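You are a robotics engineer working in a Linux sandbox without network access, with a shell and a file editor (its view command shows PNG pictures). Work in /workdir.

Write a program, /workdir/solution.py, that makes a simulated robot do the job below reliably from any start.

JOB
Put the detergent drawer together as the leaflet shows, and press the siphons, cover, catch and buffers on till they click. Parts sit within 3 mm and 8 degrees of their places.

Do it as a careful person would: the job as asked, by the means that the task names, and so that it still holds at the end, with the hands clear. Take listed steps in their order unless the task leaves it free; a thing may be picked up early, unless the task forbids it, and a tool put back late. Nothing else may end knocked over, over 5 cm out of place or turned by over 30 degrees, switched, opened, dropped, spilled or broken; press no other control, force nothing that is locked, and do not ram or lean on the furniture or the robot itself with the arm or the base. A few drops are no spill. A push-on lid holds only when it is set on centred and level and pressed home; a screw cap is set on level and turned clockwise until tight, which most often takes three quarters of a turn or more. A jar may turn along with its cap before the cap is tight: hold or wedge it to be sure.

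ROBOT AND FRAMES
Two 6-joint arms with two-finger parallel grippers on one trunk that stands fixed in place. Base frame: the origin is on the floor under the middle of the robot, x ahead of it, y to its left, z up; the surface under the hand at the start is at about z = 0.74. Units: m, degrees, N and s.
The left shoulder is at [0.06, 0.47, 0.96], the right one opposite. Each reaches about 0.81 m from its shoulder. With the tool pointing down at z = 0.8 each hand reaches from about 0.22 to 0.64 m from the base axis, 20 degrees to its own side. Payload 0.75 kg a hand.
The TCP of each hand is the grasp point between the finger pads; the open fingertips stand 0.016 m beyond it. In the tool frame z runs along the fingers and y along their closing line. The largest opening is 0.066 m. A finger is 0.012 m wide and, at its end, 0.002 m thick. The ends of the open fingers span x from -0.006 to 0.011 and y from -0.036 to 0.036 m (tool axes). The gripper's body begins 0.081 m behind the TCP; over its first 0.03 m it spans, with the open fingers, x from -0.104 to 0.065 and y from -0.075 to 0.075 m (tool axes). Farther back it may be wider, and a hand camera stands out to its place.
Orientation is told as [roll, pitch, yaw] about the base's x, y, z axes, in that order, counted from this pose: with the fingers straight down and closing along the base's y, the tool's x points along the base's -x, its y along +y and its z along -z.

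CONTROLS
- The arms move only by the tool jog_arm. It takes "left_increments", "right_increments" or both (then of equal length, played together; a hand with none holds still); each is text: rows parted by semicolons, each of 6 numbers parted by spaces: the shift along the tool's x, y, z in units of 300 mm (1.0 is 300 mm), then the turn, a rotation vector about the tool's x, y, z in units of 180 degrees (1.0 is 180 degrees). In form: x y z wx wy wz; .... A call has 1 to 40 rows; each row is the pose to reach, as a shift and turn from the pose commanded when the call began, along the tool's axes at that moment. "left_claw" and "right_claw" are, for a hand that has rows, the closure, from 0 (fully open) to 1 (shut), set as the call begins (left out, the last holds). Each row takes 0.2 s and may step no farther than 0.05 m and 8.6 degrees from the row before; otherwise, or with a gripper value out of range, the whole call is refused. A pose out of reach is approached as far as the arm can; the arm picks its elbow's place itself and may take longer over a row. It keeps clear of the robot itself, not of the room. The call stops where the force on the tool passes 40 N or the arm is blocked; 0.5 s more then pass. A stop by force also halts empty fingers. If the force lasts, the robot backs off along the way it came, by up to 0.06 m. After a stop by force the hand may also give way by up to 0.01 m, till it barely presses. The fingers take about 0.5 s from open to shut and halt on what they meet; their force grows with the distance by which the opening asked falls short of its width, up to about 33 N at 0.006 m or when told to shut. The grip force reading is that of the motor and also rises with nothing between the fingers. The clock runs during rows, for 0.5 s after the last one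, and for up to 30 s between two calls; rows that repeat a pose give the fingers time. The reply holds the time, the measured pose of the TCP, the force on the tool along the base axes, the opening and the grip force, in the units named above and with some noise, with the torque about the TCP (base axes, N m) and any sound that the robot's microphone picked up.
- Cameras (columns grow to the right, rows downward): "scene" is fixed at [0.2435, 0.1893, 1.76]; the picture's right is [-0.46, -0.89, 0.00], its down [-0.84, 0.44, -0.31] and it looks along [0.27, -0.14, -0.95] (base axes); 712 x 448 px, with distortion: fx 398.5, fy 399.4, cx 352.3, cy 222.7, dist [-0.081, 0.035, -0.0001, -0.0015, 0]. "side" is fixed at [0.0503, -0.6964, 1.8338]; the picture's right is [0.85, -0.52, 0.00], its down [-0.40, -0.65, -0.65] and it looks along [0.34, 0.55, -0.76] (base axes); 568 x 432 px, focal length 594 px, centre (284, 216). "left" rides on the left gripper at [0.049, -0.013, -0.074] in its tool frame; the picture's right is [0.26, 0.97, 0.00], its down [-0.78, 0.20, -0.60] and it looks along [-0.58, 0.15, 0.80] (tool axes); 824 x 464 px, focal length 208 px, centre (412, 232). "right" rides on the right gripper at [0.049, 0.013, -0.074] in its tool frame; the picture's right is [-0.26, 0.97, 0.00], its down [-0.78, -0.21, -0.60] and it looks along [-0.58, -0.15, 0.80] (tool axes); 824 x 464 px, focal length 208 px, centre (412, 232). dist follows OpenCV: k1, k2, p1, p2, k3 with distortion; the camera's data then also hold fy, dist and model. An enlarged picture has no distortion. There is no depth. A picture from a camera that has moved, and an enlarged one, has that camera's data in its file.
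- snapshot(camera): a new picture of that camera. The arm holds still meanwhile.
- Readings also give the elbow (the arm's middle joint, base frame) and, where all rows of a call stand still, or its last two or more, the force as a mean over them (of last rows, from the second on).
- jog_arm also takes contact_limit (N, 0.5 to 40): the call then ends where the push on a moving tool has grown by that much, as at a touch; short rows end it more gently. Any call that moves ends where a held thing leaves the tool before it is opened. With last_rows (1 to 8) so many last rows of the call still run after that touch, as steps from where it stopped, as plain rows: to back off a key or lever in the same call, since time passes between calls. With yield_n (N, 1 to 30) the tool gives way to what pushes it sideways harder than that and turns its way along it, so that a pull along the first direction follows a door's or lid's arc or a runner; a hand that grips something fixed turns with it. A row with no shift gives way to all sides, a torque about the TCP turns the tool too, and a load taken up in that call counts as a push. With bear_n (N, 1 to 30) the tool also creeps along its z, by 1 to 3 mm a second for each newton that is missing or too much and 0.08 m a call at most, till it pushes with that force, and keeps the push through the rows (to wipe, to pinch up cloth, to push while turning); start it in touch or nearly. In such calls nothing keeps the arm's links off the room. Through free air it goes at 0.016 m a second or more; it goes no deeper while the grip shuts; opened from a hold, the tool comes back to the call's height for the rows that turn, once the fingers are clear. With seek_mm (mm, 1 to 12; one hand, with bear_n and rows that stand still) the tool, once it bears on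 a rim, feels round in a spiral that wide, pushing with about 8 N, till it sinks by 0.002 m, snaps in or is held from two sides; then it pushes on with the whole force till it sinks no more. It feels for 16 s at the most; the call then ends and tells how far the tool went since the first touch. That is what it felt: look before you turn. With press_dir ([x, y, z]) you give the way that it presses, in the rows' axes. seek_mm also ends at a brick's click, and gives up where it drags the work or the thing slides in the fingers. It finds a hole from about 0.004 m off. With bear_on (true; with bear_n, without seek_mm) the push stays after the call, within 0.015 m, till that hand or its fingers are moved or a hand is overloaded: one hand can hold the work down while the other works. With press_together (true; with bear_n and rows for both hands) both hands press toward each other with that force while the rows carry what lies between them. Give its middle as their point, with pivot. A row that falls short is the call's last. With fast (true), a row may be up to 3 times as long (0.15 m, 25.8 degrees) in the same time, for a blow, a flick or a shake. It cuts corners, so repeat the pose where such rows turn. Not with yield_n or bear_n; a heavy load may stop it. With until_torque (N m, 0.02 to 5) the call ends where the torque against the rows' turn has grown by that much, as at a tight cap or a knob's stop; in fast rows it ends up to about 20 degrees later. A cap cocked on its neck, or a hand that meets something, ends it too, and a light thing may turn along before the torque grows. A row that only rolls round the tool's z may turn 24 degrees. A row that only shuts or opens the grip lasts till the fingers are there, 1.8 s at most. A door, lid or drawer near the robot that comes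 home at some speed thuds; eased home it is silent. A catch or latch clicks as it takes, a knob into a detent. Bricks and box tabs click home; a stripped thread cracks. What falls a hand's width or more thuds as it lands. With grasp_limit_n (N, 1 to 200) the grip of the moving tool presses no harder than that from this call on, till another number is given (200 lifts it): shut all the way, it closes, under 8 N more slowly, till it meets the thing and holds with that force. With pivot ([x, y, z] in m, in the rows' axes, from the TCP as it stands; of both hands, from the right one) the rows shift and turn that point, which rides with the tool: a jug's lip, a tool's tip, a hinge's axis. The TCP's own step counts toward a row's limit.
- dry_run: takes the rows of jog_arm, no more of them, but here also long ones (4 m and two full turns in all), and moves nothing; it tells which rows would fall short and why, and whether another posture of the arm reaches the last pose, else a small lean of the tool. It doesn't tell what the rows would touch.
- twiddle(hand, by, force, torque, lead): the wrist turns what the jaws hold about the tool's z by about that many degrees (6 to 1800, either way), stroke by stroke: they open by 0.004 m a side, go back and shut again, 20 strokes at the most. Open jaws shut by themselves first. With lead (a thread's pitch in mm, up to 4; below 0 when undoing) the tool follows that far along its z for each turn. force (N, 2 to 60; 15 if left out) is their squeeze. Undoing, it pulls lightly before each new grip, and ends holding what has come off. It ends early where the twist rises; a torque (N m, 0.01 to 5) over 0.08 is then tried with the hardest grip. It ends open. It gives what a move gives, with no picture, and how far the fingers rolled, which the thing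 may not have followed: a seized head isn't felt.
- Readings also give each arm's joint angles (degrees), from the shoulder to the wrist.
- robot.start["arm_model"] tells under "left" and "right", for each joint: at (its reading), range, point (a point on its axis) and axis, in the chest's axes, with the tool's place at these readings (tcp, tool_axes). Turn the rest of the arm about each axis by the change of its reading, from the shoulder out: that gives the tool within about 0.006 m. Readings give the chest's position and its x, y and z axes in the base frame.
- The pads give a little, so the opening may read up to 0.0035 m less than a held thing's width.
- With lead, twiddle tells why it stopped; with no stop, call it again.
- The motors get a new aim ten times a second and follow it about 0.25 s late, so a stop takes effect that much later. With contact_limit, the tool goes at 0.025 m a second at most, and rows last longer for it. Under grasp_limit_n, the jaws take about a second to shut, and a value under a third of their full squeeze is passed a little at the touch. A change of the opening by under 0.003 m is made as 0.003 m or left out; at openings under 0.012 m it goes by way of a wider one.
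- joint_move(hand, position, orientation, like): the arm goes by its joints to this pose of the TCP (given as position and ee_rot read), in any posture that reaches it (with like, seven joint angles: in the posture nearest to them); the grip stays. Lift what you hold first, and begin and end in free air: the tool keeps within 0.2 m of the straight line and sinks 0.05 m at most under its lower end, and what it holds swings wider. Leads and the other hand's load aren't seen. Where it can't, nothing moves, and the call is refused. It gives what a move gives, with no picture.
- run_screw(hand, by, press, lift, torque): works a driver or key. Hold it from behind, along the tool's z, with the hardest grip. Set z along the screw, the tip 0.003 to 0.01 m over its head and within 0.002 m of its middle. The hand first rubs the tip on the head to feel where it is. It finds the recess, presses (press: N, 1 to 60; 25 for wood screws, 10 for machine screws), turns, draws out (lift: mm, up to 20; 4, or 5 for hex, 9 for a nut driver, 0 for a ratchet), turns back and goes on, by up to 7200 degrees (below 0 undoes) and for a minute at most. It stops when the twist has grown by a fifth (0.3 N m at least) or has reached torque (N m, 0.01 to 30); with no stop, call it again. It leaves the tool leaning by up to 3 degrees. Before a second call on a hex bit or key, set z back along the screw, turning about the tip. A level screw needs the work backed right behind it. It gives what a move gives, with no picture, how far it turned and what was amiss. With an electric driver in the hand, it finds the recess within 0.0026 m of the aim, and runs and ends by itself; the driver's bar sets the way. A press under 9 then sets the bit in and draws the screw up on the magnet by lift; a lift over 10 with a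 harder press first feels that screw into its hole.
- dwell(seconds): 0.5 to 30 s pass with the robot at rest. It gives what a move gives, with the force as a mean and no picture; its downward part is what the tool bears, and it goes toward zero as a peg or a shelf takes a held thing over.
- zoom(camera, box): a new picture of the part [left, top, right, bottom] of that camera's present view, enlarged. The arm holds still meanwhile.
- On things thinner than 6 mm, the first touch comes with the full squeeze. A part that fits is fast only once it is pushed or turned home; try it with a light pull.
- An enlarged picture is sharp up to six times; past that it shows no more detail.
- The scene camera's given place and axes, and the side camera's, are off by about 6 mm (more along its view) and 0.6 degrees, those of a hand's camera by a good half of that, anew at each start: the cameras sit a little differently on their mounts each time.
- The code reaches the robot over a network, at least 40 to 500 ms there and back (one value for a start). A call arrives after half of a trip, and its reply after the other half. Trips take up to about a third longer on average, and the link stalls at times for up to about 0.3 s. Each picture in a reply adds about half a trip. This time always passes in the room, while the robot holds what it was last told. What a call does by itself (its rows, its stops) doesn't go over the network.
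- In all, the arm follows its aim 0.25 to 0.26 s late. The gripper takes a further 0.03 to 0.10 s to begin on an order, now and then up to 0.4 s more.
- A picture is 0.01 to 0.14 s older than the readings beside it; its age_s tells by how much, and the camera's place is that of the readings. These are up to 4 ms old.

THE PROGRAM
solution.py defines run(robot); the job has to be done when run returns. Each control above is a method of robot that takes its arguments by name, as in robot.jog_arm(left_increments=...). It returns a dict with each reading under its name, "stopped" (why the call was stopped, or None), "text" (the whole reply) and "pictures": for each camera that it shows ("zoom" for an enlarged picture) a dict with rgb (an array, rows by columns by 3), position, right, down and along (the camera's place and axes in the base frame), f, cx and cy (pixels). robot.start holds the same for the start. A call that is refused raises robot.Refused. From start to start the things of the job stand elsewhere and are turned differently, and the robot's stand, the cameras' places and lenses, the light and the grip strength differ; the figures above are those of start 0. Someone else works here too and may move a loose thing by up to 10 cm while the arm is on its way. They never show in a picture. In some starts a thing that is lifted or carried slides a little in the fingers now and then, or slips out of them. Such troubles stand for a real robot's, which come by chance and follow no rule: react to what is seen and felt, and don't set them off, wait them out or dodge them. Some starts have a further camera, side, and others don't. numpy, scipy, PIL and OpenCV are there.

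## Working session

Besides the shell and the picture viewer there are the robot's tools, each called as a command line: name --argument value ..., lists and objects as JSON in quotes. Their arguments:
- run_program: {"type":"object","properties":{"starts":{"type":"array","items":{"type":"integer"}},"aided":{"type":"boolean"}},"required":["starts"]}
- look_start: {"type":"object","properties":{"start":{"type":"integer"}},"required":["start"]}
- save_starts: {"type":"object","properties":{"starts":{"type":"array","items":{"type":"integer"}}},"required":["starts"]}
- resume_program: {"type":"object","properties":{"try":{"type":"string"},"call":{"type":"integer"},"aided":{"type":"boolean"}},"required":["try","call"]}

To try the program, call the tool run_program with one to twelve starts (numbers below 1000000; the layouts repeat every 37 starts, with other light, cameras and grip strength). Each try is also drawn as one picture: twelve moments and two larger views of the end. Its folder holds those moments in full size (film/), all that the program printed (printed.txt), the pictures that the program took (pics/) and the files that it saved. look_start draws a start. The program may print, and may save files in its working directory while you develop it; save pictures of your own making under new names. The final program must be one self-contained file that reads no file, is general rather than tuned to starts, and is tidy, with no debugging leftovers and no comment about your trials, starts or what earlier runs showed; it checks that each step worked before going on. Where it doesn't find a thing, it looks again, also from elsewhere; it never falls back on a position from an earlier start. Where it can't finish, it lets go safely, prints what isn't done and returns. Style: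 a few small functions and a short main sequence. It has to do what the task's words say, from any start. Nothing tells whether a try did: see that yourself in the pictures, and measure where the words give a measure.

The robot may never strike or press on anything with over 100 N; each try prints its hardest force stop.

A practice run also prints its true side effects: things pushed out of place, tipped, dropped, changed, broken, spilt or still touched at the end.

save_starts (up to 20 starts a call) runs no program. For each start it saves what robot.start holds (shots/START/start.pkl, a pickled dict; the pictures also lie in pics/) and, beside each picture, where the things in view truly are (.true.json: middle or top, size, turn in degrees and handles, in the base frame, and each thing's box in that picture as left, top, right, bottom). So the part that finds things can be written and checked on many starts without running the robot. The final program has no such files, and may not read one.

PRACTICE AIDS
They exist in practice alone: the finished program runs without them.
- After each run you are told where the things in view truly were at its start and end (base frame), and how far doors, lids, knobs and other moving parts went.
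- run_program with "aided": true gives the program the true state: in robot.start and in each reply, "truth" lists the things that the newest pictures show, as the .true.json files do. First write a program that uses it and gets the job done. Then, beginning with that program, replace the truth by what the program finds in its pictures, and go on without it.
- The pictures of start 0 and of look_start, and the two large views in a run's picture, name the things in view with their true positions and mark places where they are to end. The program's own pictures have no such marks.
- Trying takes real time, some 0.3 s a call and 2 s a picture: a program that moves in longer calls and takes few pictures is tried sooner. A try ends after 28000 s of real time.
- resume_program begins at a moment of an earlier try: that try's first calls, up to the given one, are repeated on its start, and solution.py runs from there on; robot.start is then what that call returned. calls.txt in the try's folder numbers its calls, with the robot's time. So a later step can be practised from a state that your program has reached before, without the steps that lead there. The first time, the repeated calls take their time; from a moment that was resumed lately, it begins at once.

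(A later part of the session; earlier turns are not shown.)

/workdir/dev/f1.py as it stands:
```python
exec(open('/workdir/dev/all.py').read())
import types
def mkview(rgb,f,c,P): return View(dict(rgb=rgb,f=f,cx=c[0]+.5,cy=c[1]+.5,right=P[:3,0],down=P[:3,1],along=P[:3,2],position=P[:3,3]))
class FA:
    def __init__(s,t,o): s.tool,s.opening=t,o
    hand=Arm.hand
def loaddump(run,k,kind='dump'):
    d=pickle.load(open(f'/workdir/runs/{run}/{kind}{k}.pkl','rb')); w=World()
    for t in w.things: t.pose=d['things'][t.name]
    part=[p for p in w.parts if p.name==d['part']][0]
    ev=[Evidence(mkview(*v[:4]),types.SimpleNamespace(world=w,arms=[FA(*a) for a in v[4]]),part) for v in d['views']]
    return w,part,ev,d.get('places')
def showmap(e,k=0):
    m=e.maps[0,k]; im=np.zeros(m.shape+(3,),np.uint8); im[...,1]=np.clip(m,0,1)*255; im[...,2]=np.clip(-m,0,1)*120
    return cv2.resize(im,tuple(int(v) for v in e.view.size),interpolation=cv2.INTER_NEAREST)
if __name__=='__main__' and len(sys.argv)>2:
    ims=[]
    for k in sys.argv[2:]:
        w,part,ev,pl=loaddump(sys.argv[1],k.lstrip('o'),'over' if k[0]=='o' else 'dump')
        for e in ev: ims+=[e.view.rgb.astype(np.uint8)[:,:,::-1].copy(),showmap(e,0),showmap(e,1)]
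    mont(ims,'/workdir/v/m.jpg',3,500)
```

run_program --starts '[121,122,123,124,125,126,127,128,129,130,148,149]'

```text
start 121: the program ran to its end; ended at 947 s after 635 calls; force stops 0; side effects: none; picture: runs/048_start121/film.png
truly, at the start (base frame, m): long divider middle [0.552, 0.18, 0.768], turned -1.0 degrees; long divider middle [0.551, 0.132, 0.768], turned -1.0 degrees; liquid gate middle [0.677, -0.305, 0.776], turned -107.0 degrees; prewash baffle middle [0.723, -0.319, 0.776], turned -107.0 degrees; powder sieve middle [0.695, -0.413, 0.771], turned -104.0 degrees; drawer front middle [0.637, 0.258, 0.77], turned -106.0 degrees; blue siphon middle [0.596, -0.308, 0.76], turned -113.0 degrees; pink siphon middle [0.556, -0.305, 0.76], turned -102.0 degrees; softener cover middle [0.621, -0.434, 0.749], turned -82.0 degrees; rubber buffer middle [0.393, -0.213, 0.748], turned -86.0 degrees; rubber buffer middle [0.414, -0.289, 0.748], turned -65.0 degrees; release catch middle [0.38, -0.346, 0.749], turned -114.0 degrees; detergent drawer middle [0.55, -0.082, 0.773], turned -90.0 degrees; divider holder middle [0.552, 0.158, 0.748], turned -91.0 degrees
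truly, at the end (base frame, m): long divider middle [0.523, -0.078, 0.77], turned -91.0 degrees; long divider middle [0.568, -0.079, 0.77], turned 89.0 degrees; liquid gate middle [0.5, -0.098, 0.778], turned -1.0 degrees; prewash baffle middle [0.591, -0.059, 0.778], turned 0.0 degrees; powder sieve middle [0.59, -0.151, 0.778], turned -90.0 degrees; drawer front middle [0.547, 0.055, 0.778], turned -91.0 degrees; blue siphon middle [0.545, -0.162, 0.768], turned -74.0 degrees; pink siphon middle [0.546, -0.016, 0.768], turned -79.0 degrees; softener cover middle [0.545, -0.144, 0.802], turned -91.0 degrees; rubber buffer middle [0.494, -0.206, 0.787], turned -47.0 degrees; rubber buffer middle [0.594, -0.207, 0.787], turned -18.0 degrees; release catch middle [0.544, -0.206, 0.788], turned -91.0 degrees
The drawer is put together.
real 1732

start 122: the program ran to its end; ended at 1154 s after 598 calls; force stops 0; side effects: none; picture: runs/048_start122/film.png
truly, at the start (base frame, m): long divider middle [0.512, 0.286, 0.768], turned -1.0 degrees; long divider middle [0.511, 0.238, 0.768], turned -1.0 degrees; liquid gate middle [0.612, -0.205, 0.776], turned -99.0 degrees; prewash baffle middle [0.66, -0.213, 0.776], turned -99.0 degrees; powder sieve middle [0.646, -0.338, 0.771], turned -96.0 degrees; drawer front middle [0.58, 0.377, 0.77], turned -115.0 degrees; blue siphon middle [0.54, -0.2, 0.76], turned -73.0 degrees; pink siphon middle [0.524, -0.268, 0.76], turned -123.0 degrees; softener cover middle [0.57, -0.35, 0.749], turned -106.0 degrees; rubber buffer middle [0.348, -0.13, 0.748], turned -110.0 degrees; rubber buffer middle [0.447, -0.269, 0.748], turned -101.0 degrees; release catch middle [0.416, -0.164, 0.749],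 turned -71.0 degrees; detergent drawer middle [0.55, 0.018, 0.773], turned -90.0 degrees; divider holder middle [0.512, 0.264, 0.748], turned -91.0 degrees; gate holder middle [0.636, -0.209, 0.748], turned -99.0 degrees
truly, at the end (base frame, m): long divider middle [0.519, 0.016, 0.77], turned -92.0 degrees; long divider middle [0.564, 0.014, 0.77], turned 88.0 degrees; liquid gate middle [0.496, -0.003, 0.778], turned -1.0 degrees; prewash baffle middle [0.587, 0.034, 0.778], turned -2.0 degrees; powder sieve middle [0.584, -0.059, 0.778], turned -92.0 degrees; drawer front middle [0.547, 0.148, 0.778], turned -92.0 degrees; blue siphon middle [0.539, -0.069, 0.768], turned -62.0 degrees; pink siphon middle [0.544, 0.077, 0.768], turned -73.0 degrees; softener cover middle [0.54, -0.051, 0.802], turned -92.0 degrees; rubber buffer middle [0.588, -0.115, 0.787], turned -64.0 degrees; rubber buffer middle [0.488, -0.111, 0.787], turned -33.0 degrees; release catch middle [0.538, -0.113, 0.788], turned -92.0 degrees
The drawer is put together.
real 1971

start 123: the program ran to its end; ended at 1036 s after 594 calls; force stops 0; side effects: none; picture: runs/048_start123/film.png
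truly, at the start (base frame, m): long divider middle [0.45, 0.3, 0.768], turned 2.0 degrees; long divider middle [0.452, 0.252, 0.768], turned 2.0 degrees; liquid gate middle [0.636, -0.21, 0.776], turned -100.0 degrees; prewash baffle middle [0.683, -0.218, 0.776], turned -100.0 degrees; powder sieve middle [0.695, -0.308, 0.771], turned -114.0 degrees; drawer front middle [0.467, 0.404, 0.77], turned -64.0 degrees; blue siphon middle [0.557, -0.186, 0.76], turned -76.0 degrees; pink siphon middle [0.569, -0.251, 0.76], turned -83.0 degrees; softener cover middle [0.587, -0.331, 0.749], turned -110.0 degrees; rubber buffer middle [0.416, -0.048, 0.748], turned -60.0 degrees; rubber buffer middle [0.38, -0.185, 0.748], turned -118.0 degrees; release catch middle [0.495, -0.34, 0.749], turned -67.0 degrees; divider holder middle [0.451, 0.279, 0.748], turned -88.0 degrees; detergent drawer middle [0.55, 0.018, 0.773], turned -90.0 degrees
truly, at the end (base frame, m): long divider middle [0.52, 0.018, 0.77], turned -90.0 degrees; long divider middle [0.565, 0.018, 0.77], turned 90.0 degrees; liquid gate middle [0.498, -0.001, 0.778], turned 0.0 degrees; prewash baffle middle [0.587, 0.038, 0.778], turned 0.0 degrees; powder sieve middle [0.587, -0.055, 0.778], turned -90.0 degrees; drawer front middle [0.542, 0.151, 0.778], turned -90.0 degrees; blue siphon middle [0.542, -0.066, 0.768], turned -65.0 degrees; pink siphon middle [0.543, 0.08, 0.768], turned -76.0 degrees; softener cover middle [0.543, -0.048, 0.802], turned -90.0 degrees; rubber buffer middle [0.492, -0.11, 0.787], turned -18.0 degrees; rubber buffer middle [0.592, -0.11, 0.787], turned -80.0 degrees; release catch middle [0.542, -0.11, 0.788], turned 90.0 degrees
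The drawer is put together.
real 1757

start 124: the program ran to its end; ended at 882 s after 588 calls; force stops 0; side effects: none; picture: runs/048_start124/film.png
truly, at the start (base frame, m): long divider middle [0.56, 0.29, 0.768], turned 5.0 degrees; long divider middle [0.564, 0.242, 0.768], turned 5.0 degrees; liquid gate middle [0.623, -0.219, 0.776], turned -94.0 degrees; prewash baffle middle [0.67, -0.223, 0.776], turned -94.0 degrees; powder sieve middle [0.659, -0.315, 0.771], turned -56.0 degrees; drawer front middle [0.448, 0.397, 0.77], turned -58.0 degrees; blue siphon middle [0.523, -0.201, 0.76], turned -94.0 degrees; pink siphon middle [0.562, -0.275, 0.76], turned -84.0 degrees; softener cover middle [0.587, -0.35, 0.749], turned -92.0 degrees; rubber buffer middle [0.403, -0.142, 0.748], turned -66.0 degrees; rubber buffer middle [0.441, -0.22, 0.748], turned -93.0 degrees; release catch middle [0.382, -0.272, 0.749], turned -121.0 degrees; detergent drawer middle [0.55, 0.018, 0.773], turned -90.0 degrees
truly, at the end (base frame, m): long divider middle [0.521, 0.017, 0.77], turned -91.0 degrees; long divider middle [0.565, 0.015, 0.77], turned 89.0 degrees; liquid gate middle [0.498, -0.003, 0.778], turned -1.0 degrees; prewash baffle middle [0.588, 0.035, 0.778], turned -1.0 degrees; powder sieve middle [0.587, -0.058, 0.778], turned -91.0 degrees; drawer front middle [0.546, 0.149, 0.778], turned -91.0 degrees; blue siphon middle [0.541, -0.068, 0.768], turned -79.0 degrees; pink siphon middle [0.544, 0.078, 0.768], turned -63.0 degrees; softener cover middle [0.542, -0.05, 0.802], turned -91.0 degrees; rubber buffer middle [0.59, -0.113, 0.787], turned 3.0 degrees; rubber buffer middle [0.49, -0.111, 0.787], turned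 -35.0 degrees; release catch middle [0.54, -0.112, 0.788], turned -90.0 degrees
Trouble: the far buffer is not where it was.
The drawer is put together.
real 1556

start 125: the program ran to its end; ended at 1074 s after 685 calls; force stops 0; side effects: none; picture: runs/048_start125/film.png
truly, at the start (base frame, m): long divider middle [0.553, 0.193, 0.768], turned 7.0 degrees; long divider middle [0.559, 0.145, 0.768], turned 7.0 degrees; liquid gate middle [0.693, -0.309, 0.776], turned -83.0 degrees; prewash baffle middle [0.741, -0.303, 0.776], turned -83.0 degrees; powder sieve middle [0.695, -0.423, 0.771], turned -73.0 degrees; drawer front middle [0.629, 0.279, 0.77], turned -98.0 degrees; blue siphon middle [0.613, -0.279, 0.76], turned -66.0 degrees; pink siphon middle [0.418, -0.215, 0.76], turned -112.0 degrees; softener cover middle [0.582, -0.449, 0.749], turned -82.0 degrees; rubber buffer middle [0.474, -0.295, 0.748], turned -118.0 degrees; rubber buffer middle [0.427, -0.278, 0.748], turned -65.0 degrees; release catch middle [0.487, -0.426, 0.749], turned -112.0 degrees; divider holder middle [0.556, 0.172, 0.748], turned -83.0 degrees; detergent drawer middle [0.55, -0.082, 0.773], turned -90.0 degrees; gate holder middle [0.717, -0.306, 0.748], turned -83.0 degrees
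truly, at the end (base frame, m): long divider middle [0.567, -0.076, 0.77], turned 91.0 degrees; long divider middle [0.522, -0.077, 0.77], turned -89.0 degrees; liquid gate middle [0.5, -0.097, 0.778], turned 2.0 degrees; prewash baffle middle [0.589, -0.056, 0.778], turned 1.0 degrees; powder sieve middle [0.59, -0.148, 0.778], turned -89.0 degrees; drawer front middle [0.541, 0.056, 0.778], turned -89.0 degrees; blue siphon middle [0.546, -0.161, 0.768], turned -50.0 degrees; pink siphon middle [0.543, -0.015, 0.768], turned -106.0 degrees; softener cover middle [0.546, -0.143, 0.802], turned -89.0 degrees; rubber buffer middle [0.597, -0.204, 0.787], turned -70.0 degrees; rubber buffer middle [0.497, -0.205, 0.787], turned -1.0 degrees; release catch middle [0.547, -0.205, 0.788], turned -88.0 degrees
Trouble: the left arm stopped: stopped in row 7 (left hand): the held thing left the tool; the commanded pose is now the measured one.
The drawer is put together.
real 1963

start 126: the program ran to its end; ended at 907 s after 594 calls; force stops 0; side effects: none; picture: runs/048_start126/film.png
truly, at the start (base frame, m): long divider middle [0.6, 0.267, 0.768], turned -2.0 degrees; long divider middle [0.598, 0.219, 0.768], turned -2.0 degrees; liquid gate middle [0.623, -0.194, 0.776], turned -88.0 degrees; prewash baffle middle [0.671, -0.192, 0.776], turned -88.0 degrees; powder sieve middle [0.667, -0.277, 0.771], turned -121.0 degrees; drawer front middle [0.536, 0.346, 0.77], turned -86.0 degrees; blue siphon middle [0.523, -0.205, 0.76], turned -98.0 degrees; pink siphon middle [0.515, -0.279, 0.76], turned -82.0 degrees; softener cover middle [0.57, -0.311, 0.749], turned -97.0 degrees; rubber buffer middle [0.423, -0.194, 0.748],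 turned -78.0 degrees; rubber buffer middle [0.38, -0.224, 0.748], turned -113.0 degrees; release catch middle [0.379, -0.166, 0.749], turned -96.0 degrees; detergent drawer middle [0.55, 0.018, 0.773], turned -90.0 degrees; gate holder middle [0.647, -0.193, 0.748], turned -88.0 degrees
truly, at the end (base frame, m): long divider middle [0.519, 0.016, 0.77], turned -92.0 degrees; long divider middle [0.564, 0.014, 0.77], turned 88.0 degrees; liquid gate middle [0.496, -0.004, 0.778], turned -2.0 degrees; prewash baffle middle [0.586, 0.034, 0.778], turned -1.0 degrees; powder sieve middle [0.585, -0.059, 0.778], turned -92.0 degrees; drawer front middle [0.545, 0.149, 0.778], turned -92.0 degrees; blue siphon middle [0.539, -0.069, 0.768], turned -85.0 degrees; pink siphon middle [0.543, 0.077, 0.768], turned 122.0 degrees; softener cover middle [0.539, -0.051, 0.802], turned -92.0 degrees; rubber buffer middle [0.488, -0.111, 0.787], turned -32.0 degrees; rubber buffer middle [0.588, -0.114, 0.787], turned -60.0 degrees; release catch middle [0.538, -0.113, 0.788], turned -92.0 degrees
Trouble: the left arm stopped: stopped in row 7 (left hand): the held thing left the tool; the commanded pose is now the measured one.
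The drawer is put together.
real 1618

start 127: the program ran to its end; ended at 1014 s after 603 calls; force stops 0; side effects: none; picture: runs/048_start127/film.png
truly, at the start (base frame, m): long divider middle [0.569, 0.284, 0.768], turned 3.0 degrees; long divider middle [0.572, 0.236, 0.768], turned 3.0 degrees; liquid gate middle [0.626, -0.2, 0.776], turned -111.0 degrees; prewash baffle middle [0.67, -0.217, 0.776], turned -111.0 degrees; powder sieve middle [0.636, -0.339, 0.771], turned -118.0 degrees; drawer front middle [0.584, 0.378, 0.77], turned -69.0 degrees; blue siphon middle [0.568, -0.188, 0.76], turned -82.0 degrees; pink siphon middle [0.517, -0.247, 0.76], turned -65.0 degrees; softener cover middle [0.564, -0.323, 0.749], turned -88.0 degrees; rubber buffer middle [0.366, -0.071, 0.748], turned -91.0 degrees; rubber buffer middle [0.348, -0.202, 0.748], turned -117.0 degrees; release catch middle [0.355, -0.26, 0.749], turned -127.0 degrees; detergent drawer middle [0.55, 0.018, 0.773], turned -90.0 degrees; divider holder middle [0.57, 0.262, 0.748], turned -87.0 degrees
truly, at the end (base frame, m): long divider middle [0.521, 0.017, 0.77], turned -92.0 degrees; long divider middle [0.566, 0.014, 0.77], turned 88.0 degrees; liquid gate middle [0.497, -0.002, 0.778], turned 179.0 degrees; prewash baffle middle [0.589, 0.033, 0.778], turned -1.0 degrees; powder sieve middle [0.585, -0.059, 0.778], turned -92.0 degrees; drawer front middle [0.549, 0.148, 0.778], turned -92.0 degrees; blue siphon middle [0.54, -0.068, 0.768], turned -71.0 degrees; pink siphon middle [0.546, 0.077, 0.768], turned -25.0 degrees; softener cover middle [0.54, -0.05, 0.802], turned -92.0 degrees; rubber buffer middle [0.588, -0.114, 0.787],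 turned -23.0 degrees; rubber buffer middle [0.488, -0.11, 0.787], turned -85.0 degrees; release catch middle [0.538, -0.112, 0.788], turned -91.0 degrees
Trouble: the fingers did not close on the far buffer.
The drawer is put together.
real 1773

start 128: the program ran to its end; ended at 991 s after 580 calls; force stops 0; side effects: none; picture: runs/048_start128/film.png
truly, at the start (base frame, m): long divider middle [0.539, 0.287, 0.768], turned 9.0 degrees; long divider middle [0.546, 0.239, 0.768], turned 9.0 degrees; liquid gate middle [0.662, -0.208, 0.776], turned -73.0 degrees; prewash baffle middle [0.708, -0.194, 0.776], turned -73.0 degrees; powder sieve middle [0.696, -0.309, 0.771], turned -116.0 degrees; drawer front middle [0.64, 0.406, 0.77], turned -124.0 degrees; blue siphon middle [0.533, -0.198, 0.76], turned -112.0 degrees; pink siphon middle [0.577, -0.24, 0.76], turned -93.0 degrees; softener cover middle [0.577, -0.334, 0.749], turned -94.0 degrees; rubber buffer middle [0.375, -0.083, 0.748], turned -81.0 degrees; rubber buffer middle [0.523, -0.245, 0.748], turned -95.0 degrees; release catch middle [0.406, -0.224, 0.749], turned -127.0 degrees; gate holder middle [0.685, -0.201, 0.748], turned -73.0 degrees; detergent drawer middle [0.55, 0.018, 0.773], turned -90.0 degrees
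truly, at the end (base frame, m): long divider middle [0.561, 0.011, 0.77], turned 88.0 degrees; long divider middle [0.516, 0.012, 0.77], turned -91.0 degrees; liquid gate middle [0.493, -0.008, 0.778], turned -2.0 degrees; prewash baffle middle [0.583, 0.03, 0.778], turned -2.0 degrees; powder sieve middle [0.581, -0.062, 0.778], turned -92.0 degrees; drawer front middle [0.542, 0.144, 0.778], turned -92.0 degrees; blue siphon middle [0.536, -0.072, 0.768], turned -101.0 degrees; pink siphon middle [0.54, 0.074, 0.768], turned -73.0 degrees; softener cover middle [0.537, -0.054, 0.802], turned -92.0 degrees; rubber buffer middle [0.485, -0.115, 0.787], turned -36.0 degrees; rubber buffer middle [0.585, -0.118, 0.787], turned -49.0 degrees; release catch middle [0.535, -0.116, 0.788], turned -92.0 degrees
The drawer is put together.
real 1750

start 129: the program ran to its end; ended at 977 s after 607 calls; force stops 0; side effects: none; picture: runs/048_start129/film.png
truly, at the start (base frame, m): long divider middle [0.474, 0.283, 0.768], turned 6.0 degrees; long divider middle [0.479, 0.235, 0.768], turned 6.0 degrees; liquid gate middle [0.651, -0.191, 0.776], turned -93.0 degrees; prewash baffle middle [0.699, -0.193, 0.776], turned -93.0 degrees; powder sieve middle [0.625, -0.322, 0.771], turned -88.0 degrees; drawer front middle [0.502, 0.409, 0.77], turned -55.0 degrees; blue siphon middle [0.427, -0.169, 0.76], turned -94.0 degrees; pink siphon middle [0.597, -0.195, 0.76], turned -102.0 degrees; softener cover middle [0.541, -0.34, 0.749], turned -102.0 degrees; rubber buffer middle [0.501, -0.187, 0.748], turned -71.0 degrees; rubber buffer middle [0.357, -0.115, 0.748], turned -65.0 degrees; release catch middle [0.395, -0.291, 0.749],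 turned -78.0 degrees; detergent drawer middle [0.55, 0.018, 0.773], turned -90.0 degrees; divider holder middle [0.477, 0.261, 0.748], turned -84.0 degrees
truly, at the end (base frame, m): long divider middle [0.52, 0.013, 0.77], turned -91.0 degrees; long divider middle [0.565, 0.012, 0.77], turned 88.0 degrees; liquid gate middle [0.498, -0.007, 0.778], turned -1.0 degrees; prewash baffle middle [0.588, 0.031, 0.778], turned -2.0 degrees; powder sieve middle [0.585, -0.061, 0.778], turned -91.0 degrees; drawer front middle [0.546, 0.145, 0.778], turned -91.0 degrees; blue siphon middle [0.541, -0.072, 0.768], turned -89.0 degrees; pink siphon middle [0.544, 0.074, 0.768], turned -92.0 degrees; softener cover middle [0.541, -0.054, 0.802], turned -91.0 degrees; rubber buffer middle [0.589, -0.117, 0.787], turned -14.0 degrees; rubber buffer middle [0.489, -0.114, 0.787], turned -27.0 degrees; release catch middle [0.539, -0.116, 0.788], turned -90.0 degrees
Trouble: the fingers did not close on the cover.
The drawer is put together.
real 1687

start 130: the program ran to its end; ended at 959 s after 580 calls; force stops 0; side effects: none; picture: runs/048_start130/film.png
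truly, at the start (base frame, m): long divider middle [0.55, 0.284, 0.768], turned -3.0 degrees; long divider middle [0.547, 0.236, 0.768], turned -3.0 degrees; liquid gate middle [0.622, -0.214, 0.776], turned -79.0 degrees; prewash baffle middle [0.669, -0.205, 0.776], turned -79.0 degrees; powder sieve middle [0.677, -0.33, 0.771], turned -77.0 degrees; drawer front middle [0.573, 0.411, 0.77], turned -90.0 degrees; blue siphon middle [0.553, -0.173, 0.76], turned -89.0 degrees; pink siphon middle [0.55, -0.208, 0.76], turned -111.0 degrees; softener cover middle [0.417, -0.272, 0.749], turned -83.0 degrees; rubber buffer middle [0.45, -0.178, 0.748], turned -88.0 degrees; rubber buffer middle [0.385, -0.109, 0.748], turned -122.0 degrees; release catch middle [0.397, -0.172, 0.749], turned -77.0 degrees; detergent drawer middle [0.55, 0.018, 0.773], turned -90.0 degrees; divider holder middle [0.548, 0.263, 0.748], turned -93.0 degrees; gate holder middle [0.645, -0.209, 0.748], turned -79.0 degrees
truly, at the end (base frame, m): long divider middle [0.521, 0.018, 0.77], turned -91.0 degrees; long divider middle [0.566, 0.016, 0.77], turned 89.0 degrees; liquid gate middle [0.499, -0.002, 0.778], turned 0.0 degrees; prewash baffle middle [0.588, 0.035, 0.778], turned -1.0 degrees; powder sieve middle [0.587, -0.057, 0.778], turned -91.0 degrees; drawer front middle [0.546, 0.15, 0.778], turned -91.0 degrees; blue siphon middle [0.542, -0.067, 0.768], turned -68.0 degrees; pink siphon middle [0.545, 0.079, 0.768], turned -131.0 degrees; softener cover middle [0.542, -0.049, 0.802], turned -92.0 degrees; rubber buffer middle [0.591, -0.112, 0.787], turned -34.0 degrees; rubber buffer middle [0.491, -0.11, 0.787], turned -77.0 degrees; release catch middle [0.541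, -0.111, 0.788], turned -92.0 degrees
The drawer is put together.
real 1722

start 148: the program ran to its end; ended at 924 s after 626 calls; force stops 0; side effects: none; picture: runs/048_start148/film.png
truly, at the start (base frame, m): long divider middle [0.498, 0.311, 0.768], turned 2.0 degrees; long divider middle [0.5, 0.263, 0.768], turned 2.0 degrees; liquid gate middle [0.67, -0.213, 0.776], turned -85.0 degrees; prewash baffle middle [0.718, -0.209, 0.776], turned -85.0 degrees; powder sieve middle [0.634, -0.297, 0.771], turned -103.0 degrees; drawer front middle [0.596, 0.38, 0.77], turned -91.0 degrees; blue siphon middle [0.567, -0.186, 0.76], turned -105.0 degrees; pink siphon middle [0.53, -0.186, 0.76], turned -81.0 degrees; softener cover middle [0.551, -0.31, 0.749], turned -112.0 degrees; rubber buffer middle [0.416, -0.087, 0.748], turned -101.0 degrees; rubber buffer middle [0.483, -0.246, 0.748], turned -79.0 degrees; release catch middle [0.423, -0.254, 0.749], turned -89.0 degrees; divider holder middle [0.499, 0.289, 0.748], turned -88.0 degrees; detergent drawer middle [0.55, 0.018, 0.773], turned -90.0 degrees
truly, at the end (base frame, m): long divider middle [0.52, 0.015, 0.77], turned -91.0 degrees; long divider middle [0.565, 0.015, 0.77], turned 89.0 degrees; liquid gate middle [0.498, -0.004, 0.778], turned -1.0 degrees; prewash baffle middle [0.588, 0.034, 0.778], turned 0.0 degrees; powder sieve middle [0.587, -0.058, 0.778], turned -91.0 degrees; drawer front middle [0.545, 0.149, 0.778], turned -91.0 degrees; blue siphon middle [0.541, -0.068, 0.768], turned -87.0 degrees; pink siphon middle [0.544, 0.078, 0.768], turned -67.0 degrees; softener cover middle [0.542, -0.05, 0.802], turned -91.0 degrees; rubber buffer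 middle [0.59, -0.113, 0.787], turned -65.0 degrees; rubber buffer middle [0.49, -0.111, 0.787], turned -24.0 degrees; release catch middle [0.54, -0.112, 0.788], turned -90.0 degrees
Trouble: the far buffer is not where it was.
The drawer is put together.
real 1654

start 149: the program ran to its end; ended at 980 s after 674 calls; force stops 0; side effects: none; picture: runs/048_start149/film.png
truly, at the start (base frame, m): long divider middle [0.529, 0.188, 0.768], turned 3.0 degrees; long divider middle [0.532, 0.14, 0.768], turned 3.0 degrees; liquid gate middle [0.675, -0.268, 0.776], turned -110.0 degrees; prewash baffle middle [0.72, -0.285, 0.776], turned -110.0 degrees; powder sieve middle [0.75, -0.383, 0.771], turned -96.0 degrees; drawer front middle [0.652, 0.301, 0.77], turned -97.0 degrees; blue siphon middle [0.526, -0.273, 0.76], turned -96.0 degrees; pink siphon middle [0.532, -0.314, 0.76], turned -59.0 degrees; softener cover middle [0.571, -0.405, 0.749], turned -76.0 degrees; rubber buffer middle [0.399, -0.246, 0.748], turned -63.0 degrees; rubber buffer middle [0.389, -0.316, 0.748], turned -121.0 degrees; release catch middle [0.478, -0.402, 0.749], turned -88.0 degrees; divider holder middle [0.531, 0.166, 0.748], turned -87.0 degrees; detergent drawer middle [0.55, -0.082, 0.773], turned -90.0 degrees
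truly, at the end (base frame, m): long divider middle [0.522, -0.077, 0.77], turned -90.0 degrees; long divider middle [0.567, -0.077, 0.77], turned 90.0 degrees; liquid gate middle [0.5, -0.097, 0.778], turned 0.0 degrees; prewash baffle middle [0.59, -0.057, 0.778], turned 1.0 degrees; powder sieve middle [0.59, -0.149, 0.778], turned -90.0 degrees; drawer front middle [0.544, 0.056, 0.778], turned -90.0 degrees; blue siphon middle [0.545, -0.161, 0.768], turned -69.0 degrees; pink siphon middle [0.545, -0.015, 0.768], turned -18.0 degrees; softener cover middle [0.545, -0.143, 0.802], turned -90.0 degrees; rubber buffer middle [0.595, -0.205, 0.787], turned -11.0 degrees; rubber buffer middle [0.495, -0.205, 0.787], turned -67.0 degrees; release catch middle [0.545, -0.205, 0.788], turned -90.0 degrees
Trouble: the fingers did not close on the cover.
The drawer is put together.
real 1784
```

```bash
cd /workdir; ls runs/048_start125 | grep -v '^f[0-9]' | head -30; for r in 125 126; do echo == $r; grep -E "STOPPED|PLAN|TROUBLE|poses|HAND|TEXT|opening|CHECKP" runs/048_start$r/log.txt | grep -B4 -A9 STOPPED | cut -c1-170;  grep -B5 -A2 STOPPED runs/048_start$r/log.txt | cut -c1-190; done
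```

```text
calls.txt
cp_blue_siphon.pkl
cp_cal.pkl
cp_catch.pkl
cp_cover.pkl
cp_far_buffer.pkl
cp_far_divider.pkl
cp_front.pkl
cp_green_gate.pkl
cp_near_buffer.pkl
cp_near_divider.pkl
cp_pink_siphon.pkl
cp_sieve.pkl
cp_yellow_baffle.pkl
dump1.pkl
film
film.png
fits.pkl
log.txt
over1.pkl
pics
printed.txt
solution.py
== 125
 177   opening 14.8 of 16.0
 219   opening 2.6 of 2.6000000000000005
 249 PLAN far_divider left cost 2.3 lean -8 [-38.64   0.    46.27] 0.004 True
 275   opening 3.0 of 4.0
 281 STOPPED stopped in row 7 (left hand): the held thing left the tool; the commanded pose is now the measured one
 281 TEXT ['stopped in row 7 (left hand): the held thing left the tool; the commanded pose is now the measured one']
 281 TROUBLE the left arm stopped: stopped in row 7 (left hand): the held thing left the tool; the commanded pose is now the measured one ['  File "solution.py", line 849
 386   poses 16 [(1.99, 1.0), (1.8, -1.0), (1.77, 1.0), (1.67, -1.0), (1.65, -1.0)]
 389 PLAN far_divider left cost 2.2 lean -8 [-38.64   0.    46.27] 0.004 True
 424   opening 3.0 of 4.0
 548 PLAN far_divider right cost 1.7 lean 0 [-2.5  0.  46. ] 0.004 True
 570   opening 3.0 of 4.0
 671 CHECKPOINT far divider call 250
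 672 PLAN near_divider left cost 2.3 lean -8 [-38.64   0.    46.27] 0.004 True
 271    move l 2 q [-38.  50.  63.   7.  60. -46.] err [-1.4 -1.6  2.4] dq [-0.16 -0.59  0.69 -0.15 -0.54 -0.22] 
 272    move l 1 q [-38.  50.  63.   7.  60. -46.] err [-1.8 -0.4 -1. ] dq [-0.12 -0.06  0.29 -0.09 -0.05 -0.13] 
 273    move l 1 q [-38.  50.  63.   7.  60. -46.] err [-0.3  0.2  0.4] dq [ 0.01 -0.04 -0.01 -0.04  0.15  0.01] 
 275   opening 3.0 of 4.0
 278    move l 5 q [-38.  49.  63.   7.  62. -46.] err [-0.4 -0.2 -1.2] dq [ 0.01  0.27 -0.31 -0.18  0.32  0.09] F [7.8, -6.4, -6.7]
 281 STOPPED stopped in row 7 (left hand): the held thing left the tool; the commanded pose is now the measured one
 281 TEXT ['stopped in row 7 (left hand): the held thing left the tool; the commanded pose is now the measured one']
 281 TROUBLE the left arm stopped: stopped in row 7 (left hand): the held thing left the tool; the commanded pose is now the measured one ['  File "solution.py", line 849, in play']
== 126
1275 CHECKPOINT catch call 488
1297   opening 2.6 of 2.6000000000000005
1339 PLAN front left cost 0.6 lean -4 [ 0.    1.94 66.15] 0.022 True
1360   opening 21.4 of 22.0
1362 STOPPED stopped in row 7 (left hand): the held thing left the tool; the commanded pose is now the measured one
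1362 TEXT ['stopped in row 7 (left hand): the held thing left the tool; the commanded pose is now the measured one']
1362 TROUBLE the left arm stopped: stopped in row 7 (left hand): the held thing left the tool; the commanded pose is now the measured one ['  File "solution.py", line 849
1459   poses 13 [(2.72, 1.0), (2.61, 1.0), (1.77, 1.0), (1.76, 1.0), (1.22, 1.0)]
1460 PLAN front left cost 0.6 lean -4 [ 0.    1.94 66.15] 0.022 True
1495   opening 21.2 of 22.0
1595 CHECKPOINT front call 584
1355   fit 415 look_at front s0.67 n190 [-3.7 -2.4  6. ] [-2.   0.8  0.1] 0.2s
1355   fit 416 look_at front s0.70 n195 [-0.3 -0.5  0.4] [-0.4  0.1  0. ] 0.2s
1357    move l 1 q [-15.  34.  85.  -2.  58. -20.] err [ 1.5  0.2 -1. ] dq [ 0.01  0.3  -0.33  0.17 -0.01  0.04] 
1358    move l 2 q [-15.  36.  85.  -2.  55. -20.] err [ 0.9 -0.3 -0.6] dq [ 0.06  0.19 -0.22 -0.22 -0.03  0.12] 
1360   opening 21.4 of 22.0
1362 STOPPED stopped in row 7 (left hand): the held thing left the tool; the commanded pose is now the measured one
1362 TEXT ['stopped in row 7 (left hand): the held thing left the tool; the commanded pose is now the measured one']
1362 TROUBLE the left arm stopped: stopped in row 7 (left hand): the held thing left the tool; the commanded pose is now the measured one ['  File "solution.py", line 849, in play']
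```

run_program --starts '[20,21,22,23,24,25]'

```text
start 20: the program ran to its end; ended at 930 s after 584 calls; force stops 0; side effects: none; picture: runs/049_start20/film.png
truly, at the start (base frame, m): long divider middle [0.488, 0.309, 0.768], turned 0.0 degrees; long divider middle [0.488, 0.261, 0.768], turned 0.0 degrees; liquid gate middle [0.624, -0.197, 0.776], turned -96.0 degrees; prewash baffle middle [0.672, -0.202, 0.776], turned -96.0 degrees; powder sieve middle [0.642, -0.296, 0.771], turned -107.0 degrees; drawer front middle [0.615, 0.407, 0.77], turned -89.0 degrees; blue siphon middle [0.565, -0.194, 0.76], turned -91.0 degrees; pink siphon middle [0.52, -0.227, 0.76], turned -94.0 degrees; softener cover middle [0.555, -0.303, 0.749], turned -112.0 degrees; rubber buffer middle [0.514, -0.188, 0.748], turned -110.0 degrees; rubber buffer middle [0.458, -0.187, 0.748], turned -122.0 degrees; release catch middle [0.471, -0.316, 0.749], turned -126.0 degrees; detergent drawer middle [0.55, 0.018, 0.773], turned -90.0 degrees; gate holder middle [0.648, -0.2, 0.748], turned -96.0 degrees; divider holder middle [0.488, 0.288, 0.748], turned -90.0 degrees
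truly, at the end (base frame, m): long divider middle [0.563, 0.01, 0.77], turned 88.0 degrees; long divider middle [0.518, 0.012, 0.77], turned -92.0 degrees; liquid gate middle [0.496, -0.008, 0.778], turned -2.0 degrees; prewash baffle middle [0.586, 0.029, 0.778], turned -1.0 degrees; powder sieve middle [0.582, -0.064, 0.778], turned -92.0 degrees; drawer front middle [0.545, 0.143, 0.778], turned -92.0 degrees; blue siphon middle [0.538, -0.073, 0.768], turned -104.0 degrees; pink siphon middle [0.543, 0.073, 0.768], turned -54.0 degrees; softener cover middle [0.538, -0.055, 0.802], turned -92.0 degrees; rubber buffer middle [0.586, -0.119, 0.787], turned -67.0 degrees; rubber buffer middle [0.486, -0.115, 0.787], turned -78.0 degrees; release catch middle [0.536, -0.117, 0.788], turned -91.0 degrees
The drawer is put together.
real 1595

start 21: the program ran to its end; ended at 902 s after 571 calls; force stops 0; side effects: none; picture: runs/049_start21/film.png
truly, at the start (base frame, m): long divider middle [0.535, 0.285, 0.768], turned -11.0 degrees; long divider middle [0.526, 0.238, 0.768], turned -11.0 degrees; liquid gate middle [0.612, -0.219, 0.776], turned -91.0 degrees; prewash baffle middle [0.66, -0.22, 0.776], turned -91.0 degrees; powder sieve middle [0.72, -0.307, 0.771], turned -94.0 degrees; drawer front middle [0.492, 0.375, 0.77], turned -79.0 degrees; blue siphon middle [0.549, -0.192, 0.76], turned -109.0 degrees; pink siphon middle [0.446, -0.171, 0.76], turned -108.0 degrees; softener cover middle [0.602, -0.308, 0.749], turned -99.0 degrees; rubber buffer middle [0.392, -0.131, 0.748], turned -98.0 degrees; rubber buffer middle [0.491, -0.178, 0.748], turned -82.0 degrees; release catch middle [0.459, -0.277, 0.749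], turned -72.0 degrees; detergent drawer middle [0.55, 0.018, 0.773], turned -90.0 degrees; divider holder middle [0.531, 0.264, 0.748], turned -101.0 degrees
truly, at the end (base frame, m): long divider middle [0.519, 0.014, 0.77], turned -92.0 degrees; long divider middle [0.564, 0.013, 0.77], turned 88.0 degrees; liquid gate middle [0.497, -0.005, 0.778], turned -2.0 degrees; prewash baffle middle [0.586, 0.032, 0.778], turned -1.0 degrees; powder sieve middle [0.585, -0.06, 0.778], turned -92.0 degrees; drawer front middle [0.545, 0.147, 0.778], turned -92.0 degrees; blue siphon middle [0.539, -0.07, 0.768], turned -102.0 degrees; pink siphon middle [0.543, 0.076, 0.768], turned -117.0 degrees; softener cover middle [0.54, -0.052, 0.802], turned -91.0 degrees; rubber buffer middle [0.488, -0.113, 0.787], turned -52.0 degrees; rubber buffer middle [0.588, -0.115, 0.787], turned -34.0 degrees; release catch middle [0.538, -0.114, 0.788], turned -91.0 degrees
The drawer is put together.
real 1552

start 22: the program ran to its end; ended at 884 s after 566 calls; force stops 0; side effects: none; picture: runs/049_start22/film.png
truly, at the start (base frame, m): long divider middle [0.56, 0.269, 0.768], turned -2.0 degrees; long divider middle [0.559, 0.221, 0.768], turned -2.0 degrees; liquid gate middle [0.621, -0.19, 0.776], turned -79.0 degrees; prewash baffle middle [0.668, -0.18, 0.776], turned -79.0 degrees; powder sieve middle [0.665, -0.267, 0.771], turned -89.0 degrees; drawer front middle [0.619, 0.38, 0.77], turned -113.0 degrees; blue siphon middle [0.562, -0.192, 0.76], turned -120.0 degrees; pink siphon middle [0.556, -0.24, 0.76], turned -111.0 degrees; softener cover middle [0.552, -0.327, 0.749], turned -111.0 degrees; rubber buffer middle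 [0.519, -0.225, 0.748], turned -87.0 degrees; rubber buffer middle [0.444, -0.262, 0.748], turned -75.0 degrees; release catch middle [0.375, -0.21, 0.749], turned -102.0 degrees; detergent drawer middle [0.55, 0.018, 0.773], turned -90.0 degrees; divider holder middle [0.56, 0.248, 0.748], turned -92.0 degrees
truly, at the end (base frame, m): long divider middle [0.518, 0.014, 0.77], turned -92.0 degrees; long divider middle [0.563, 0.012, 0.77], turned 88.0 degrees; liquid gate middle [0.496, -0.006, 0.778], turned -2.0 degrees; prewash baffle middle [0.585, 0.031, 0.778], turned -2.0 degrees; powder sieve middle [0.581, -0.061, 0.778], turned -92.0 degrees; drawer front middle [0.546, 0.145, 0.778], turned -92.0 degrees; blue siphon middle [0.537, -0.071, 0.768], turned -107.0 degrees; pink siphon middle [0.543, 0.075, 0.768], turned -133.0 degrees; softener cover middle [0.538, -0.053, 0.802], turned -92.0 degrees; rubber buffer middle [0.486, -0.113, 0.787], turned -35.0 degrees; rubber buffer middle [0.586, -0.117, 0.787], turned -18.0 degrees; release catch middle [0.536, -0.115, 0.788], turned -92.0 degrees
The drawer is put together.
real 1608

start 23: the program ran to its end; ended at 1020 s after 560 calls; force stops 0; side effects: none; picture: runs/049_start23/film.png
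truly, at the start (base frame, m): long divider middle [0.489, 0.295, 0.768], turned -5.0 degrees; long divider middle [0.484, 0.247, 0.768], turned -5.0 degrees; liquid gate middle [0.611, -0.216, 0.776], turned -86.0 degrees; prewash baffle middle [0.659, -0.212, 0.776], turned -86.0 degrees; powder sieve middle [0.678, -0.309, 0.771], turned -111.0 degrees; drawer front middle [0.651, 0.405, 0.77], turned -99.0 degrees; blue siphon middle [0.542, -0.177, 0.76], turned -81.0 degrees; pink siphon middle [0.496, -0.277, 0.76], turned -107.0 degrees; softener cover middle [0.559, -0.308, 0.749], turned -89.0 degrees; rubber buffer middle [0.413, -0.167, 0.748], turned -59.0 degrees; rubber buffer middle [0.49, -0.215, 0.748], turned -113.0 degrees; release catch middle [0.401, -0.253, 0.749], turned -58.0 degrees; divider holder middle [0.487, 0.273, 0.748], turned -95.0 degrees; detergent drawer middle [0.55, 0.018, 0.773], turned -90.0 degrees; gate holder middle [0.635, -0.214, 0.748], turned -86.0 degrees
truly, at the end (base frame, m): long divider middle [0.564, 0.013, 0.77], turned 88.0 degrees; long divider middle [0.52, 0.016, 0.77], turned -92.0 degrees; liquid gate middle [0.497, -0.004, 0.778], turned -1.0 degrees; prewash baffle middle [0.587, 0.033, 0.778], turned -1.0 degrees; powder sieve middle [0.584, -0.06, 0.778], turned -92.0 degrees; drawer front middle [0.546, 0.147, 0.778], turned -92.0 degrees; blue siphon middle [0.539, -0.07, 0.768], turned -72.0 degrees; pink siphon middle [0.544, 0.076, 0.768], turned -70.0 degrees; softener cover middle [0.54, -0.052, 0.802], turned -92.0 degrees; rubber buffer middle [0.488, -0.112, 0.787], turned -23.0 degrees; rubber buffer middle [0.588, -0.115, 0.787], turned -60.0 degrees; release catch middle [0.538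, -0.114, 0.788], turned -91.0 degrees
The drawer is put together.
real 1771

start 24: the program ran to its end; ended at 1963 s after 785 calls; force stops 0; side effects: none; picture: runs/049_start24/film.png
truly, at the start (base frame, m): long divider middle [0.57, 0.283, 0.768], turned -10.0 degrees; long divider middle [0.562, 0.236, 0.768], turned -10.0 degrees; liquid gate middle [0.621, -0.211, 0.776], turned -87.0 degrees; prewash baffle middle [0.669, -0.208, 0.776], turned -87.0 degrees; powder sieve middle [0.659, -0.292, 0.771], turned -101.0 degrees; drawer front middle [0.589, 0.377, 0.77], turned -72.0 degrees; blue siphon middle [0.531, -0.175, 0.76], turned -110.0 degrees; pink siphon middle [0.498, -0.275, 0.76], turned -86.0 degrees; softener cover middle [0.557, -0.326, 0.749], turned -73.0 degrees; rubber buffer middle [0.379, -0.09, 0.748], turned -99.0 degrees; rubber buffer middle [0.545, -0.248, 0.748], turned -91.0 degrees; release catch middle [0.385, -0.189, 0.749], turned -112.0 degrees; detergent drawer middle [0.55, 0.018, 0.773], turned -90.0 degrees; divider holder middle [0.566, 0.262, 0.748], turned -100.0 degrees
truly, at the end (base frame, m): long divider middle [0.509, 0.026, 0.771], turned -97.0 degrees; long divider middle [0.564, 0.013, 0.77], turned 88.0 degrees; liquid gate middle [0.621, -0.211, 0.776], turned -87.0 degrees; prewash baffle middle [0.669, -0.208, 0.776], turned -87.0 degrees; powder sieve middle [0.659, -0.292, 0.771], turned -101.0 degrees; drawer front middle [0.589, 0.377, 0.77], turned -72.0 degrees; blue siphon middle [0.531, -0.175, 0.76], turned -110.0 degrees; pink siphon middle [0.498, -0.275, 0.76], turned -86.0 degrees; softener cover middle [0.557, -0.326, 0.749], turned -73.0 degrees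; rubber buffer middle [0.404, -0.318, 0.748], turned -118.0 degrees; rubber buffer middle [0.545, -0.248, 0.748], turned -91.0 degrees; release catch middle [0.385, -0.189, 0.749], turned -112.0 degrees
Trouble: the left arm stopped: stopped in row 20 (left hand): the held thing left the tool; the commanded pose is now the measured one.
Trouble: the fingers did not close on the near divider.
Trouble: the near divider is not to be seen.
Trouble: the near divider is not to be seen.
Trouble: the near divider is not to be seen.
Trouble: the near divider is not to be seen.
Trouble: the near divider is not to be seen.
Trouble: the near divider is not to be seen.
Trouble: the near divider is not to be seen.
Trouble: the near divider is not to be seen.
Not done: near divider, green gate, yellow baffle, pink siphon, blue siphon, cover, sieve, far buffer, near buffer, catch, front.
real 2581

start 25: the program ran to its end; ended at 845 s after 593 calls; force stops 0; side effects: none; picture: runs/049_start25/film.png
truly, at the start (base frame, m): long divider middle [0.573, 0.279, 0.768], turned 7.0 degrees; long divider middle [0.579, 0.232, 0.768], turned 7.0 degrees; liquid gate middle [0.626, -0.213, 0.776], turned -91.0 degrees; prewash baffle middle [0.674, -0.213, 0.776], turned -91.0 degrees; powder sieve middle [0.668, -0.308, 0.771], turned -99.0 degrees; drawer front middle [0.694, 0.368, 0.77], turned -84.0 degrees; blue siphon middle [0.539, -0.187, 0.76], turned -112.0 degrees; pink siphon middle [0.438, -0.169, 0.76], turned -109.0 degrees; softener cover middle [0.557, -0.322, 0.749], turned -86.0 degrees; rubber buffer middle [0.421, -0.118, 0.748], turned -66.0 degrees; rubber buffer middle [0.483, -0.266, 0.748], turned -120.0 degrees; release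 catch middle [0.362, -0.201, 0.749], turned -95.0 degrees; gate holder middle [0.65, -0.213, 0.748], turned -91.0 degrees; detergent drawer middle [0.55, 0.018, 0.773], turned -90.0 degrees; divider holder middle [0.576, 0.258, 0.748], turned -83.0 degrees
truly, at the end (base frame, m): long divider middle [0.52, 0.015, 0.77], turned -91.0 degrees; long divider middle [0.565, 0.014, 0.77], turned 89.0 degrees; liquid gate middle [0.498, -0.005, 0.778], turned -1.0 degrees; prewash baffle middle [0.588, 0.034, 0.778], turned -1.0 degrees; powder sieve middle [0.585, -0.059, 0.778], turned -91.0 degrees; drawer front middle [0.545, 0.148, 0.778], turned -91.0 degrees; blue siphon middle [0.542, -0.069, 0.768], turned -99.0 degrees; pink siphon middle [0.544, 0.077, 0.768], turned 18.0 degrees; softener cover middle [0.542, -0.051, 0.802], turned -90.0 degrees; rubber buffer middle [0.591, -0.114, 0.787], turned -18.0 degrees; rubber buffer middle [0.491, -0.113, 0.787], turned -75.0 degrees; release catch middle [0.541, -0.113, 0.788], turned -90.0 degrees
The drawer is put together.
real 1493
```

```bash
cd /workdir; grep -E "STOPPED|PLAN|TROUBLE|poses|HAND|TEXT|opening|CHECKP" runs/049_start24/log.txt | cut -c1-170 | head -40;  grep -B8 -A2 STOPPED runs/049_start24/log.txt | cut -c1-190; ls runs/049_start24 | grep -vE '^f[0-9]' | tr '\n' ' '; cat dev/f2.py
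```

```text
  75 CHECKPOINT cal call 40
 121 CHECKPOINT cal call 59
 145   opening 14.8 of 18.000000000000004
 198   opening 2.7 of 2.6000000000000005
 230 PLAN far_divider left cost 1.8 lean 0 [ 2.5  0.  46. ] 0.004 True
 254   opening 2.7 of 4.0
 348 CHECKPOINT far divider call 142
 349 PLAN near_divider left cost 0.2 lean 0 [ 2.5  0.  46. ] 0.004 True
 365   opening 2.7 of 4.0
 380 STOPPED stopped in row 20 (left hand): the held thing left the tool; the commanded pose is now the measured one
 380 TEXT ['stopped in row 20 (left hand): the held thing left the tool; the commanded pose is now the measured one']
 380 TROUBLE the left arm stopped: stopped in row 20 (left hand): the held thing left the tool; the commanded pose is now the measured one ['  File "solution.py", line 84
 467   poses 1 [(0.03, 1.0)]
 469 PLAN near_divider left cost 0.3 lean 0 [ 2.5  0.  46. ] 0.004 True
 504   opening 0.0 of 4.0
 504 TROUBLE the fingers did not close on the near divider ['  File "solution.py", line 1491, in take_hold']
 596   poses 1 []
 678   poses 0 []
 784   poses 0 []
 784 TROUBLE the near divider is not to be seen ['  File "solution.py", line 1454, in find']
 881   poses 1 []
 970   poses 0 []
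1066   poses 0 []
1066 TROUBLE the near divider is not to be seen ['  File "solution.py", line 1454, in find']
1156   poses 1 []
1230   poses 0 []
1326   poses 0 []
1326 TROUBLE the near divider is not to be seen ['  File "solution.py", line 1454, in find']
1415   poses 1 []
1490   poses 0 []
1581   poses 0 []
1581 TROUBLE the near divider is not to be seen ['  File "solution.py", line 1454, in find']
1668   poses 1 []
1736   poses 0 []
1817   poses 0 []
1817 TROUBLE the near divider is not to be seen ['  File "solution.py", line 1454, in find']
1896   poses 1 []
1968   poses 0 []
2062   poses 0 []
2062 TROUBLE the near divider is not to be seen ['  File "solution.py", line 1454, in find']
 358    move l 22 q [-21.  46.  62.   2.  71. -11.] err [ 0.4 -1.2 -0.3] dq [-0.04  0.04 -0.02 -0.16 -0.23 -0.14] 
 359   fit 128 look_at divider holder s0.63 n63 [ 0.4 -0.  -0.1] [ 0.1 -0.1 -0.1] 0.1s
 360   fit 129 look_at divider holder s0.62 n63 [ 0. -0.  0.] [ 0. -0. -0.] 0.1s
 361    move l 2 q [-21.  48.  63.   2.  68. -11.] err [ 0.2 -0.7 -0.6] dq [-0.02  0.15 -0.18 -0.11  0.05  0.09] 
 362    move l 2 q [-21.  50.  64.   2.  65. -11.] err [ 0.5 -0.5  0.2] dq [-0.01  0.13 -0.3  -0.07  0.19  0.11] 
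 365   opening 2.7 of 4.0
 368    move l 5 q [-21.  48.  63.   2.  67. -11.] err [ 0.2  0.3 -0.3] dq [-0.02  0.08 -0.09  0.18  0.05 -0.01] F [4.2, -1.2, -8.0]
 371    move l 5 q [-21.  44.  59.   2.  75. -11.] err [-0.2 -0.2 -1.4] dq [-0.01  0.24 -0.17 -0.03  0.14  0.17] 
 380 STOPPED stopped in row 20 (left hand): the held thing left the tool; the commanded pose is now the measured one
 380 TEXT ['stopped in row 20 (left hand): the held thing left the tool; the commanded pose is now the measured one']
 380 TROUBLE the left arm stopped: stopped in row 20 (left hand): the held thing left the tool; the commanded pose is now the measured one ['  File "solution.py", line 849, in play']
calls.txt cp_cal.pkl cp_far_divider.pkl dump1.pkl dump10.pkl dump11.pkl dump12.pkl dump13.pkl dump14.pkl dump15.pkl dump16.pkl dump17.pkl dump18.pkl dump19.pkl dump2.pkl dump20.pkl dump21.pkl dump22.pkl dump23.pkl dump24.pkl dump25.pkl dump3.pkl dump4.pkl dump5.pkl dump6.pkl dump7.pkl dump8.pkl dump9.pkl film film.png fits.pkl log.txt over1.pkl over11.pkl over14.pkl over17.pkl over2.pkl over20.pkl over23.pkl over5.pkl over8.pkl pics printed.txt solution.py exec(open('/workdir/dev/f1.py').read().split("if __name__")[0])
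ims=[]
for k in sys.argv[2:]:
    t=time.time(); w,part,ev,pl=loaddump(sys.argv[1],k); print(k,part.name,end=' ')
    _j=judge
    def judge(*a): r=_j(*a); print("      j",r[0][:3,2].round(1),int(r[1]),int(r[2])) if len(sys.argv)<5 else 0; return r
    T=best_pose(w,part,ev,pl); judge=_j
    if T is not None: print('    ',T[:3,3]*1e3,T[:3,2],'%.0fs'%(time.time()-t))
    ims+=[overlay(e.view,part.solids,T,w.others(part),e.veil) if T is not None else e.view.rgb.astype(np.uint8)[:,:,::-1] for e in ev]
mont(ims,'/workdir/v/m.jpg',len(ev),1560//len(ev))
```

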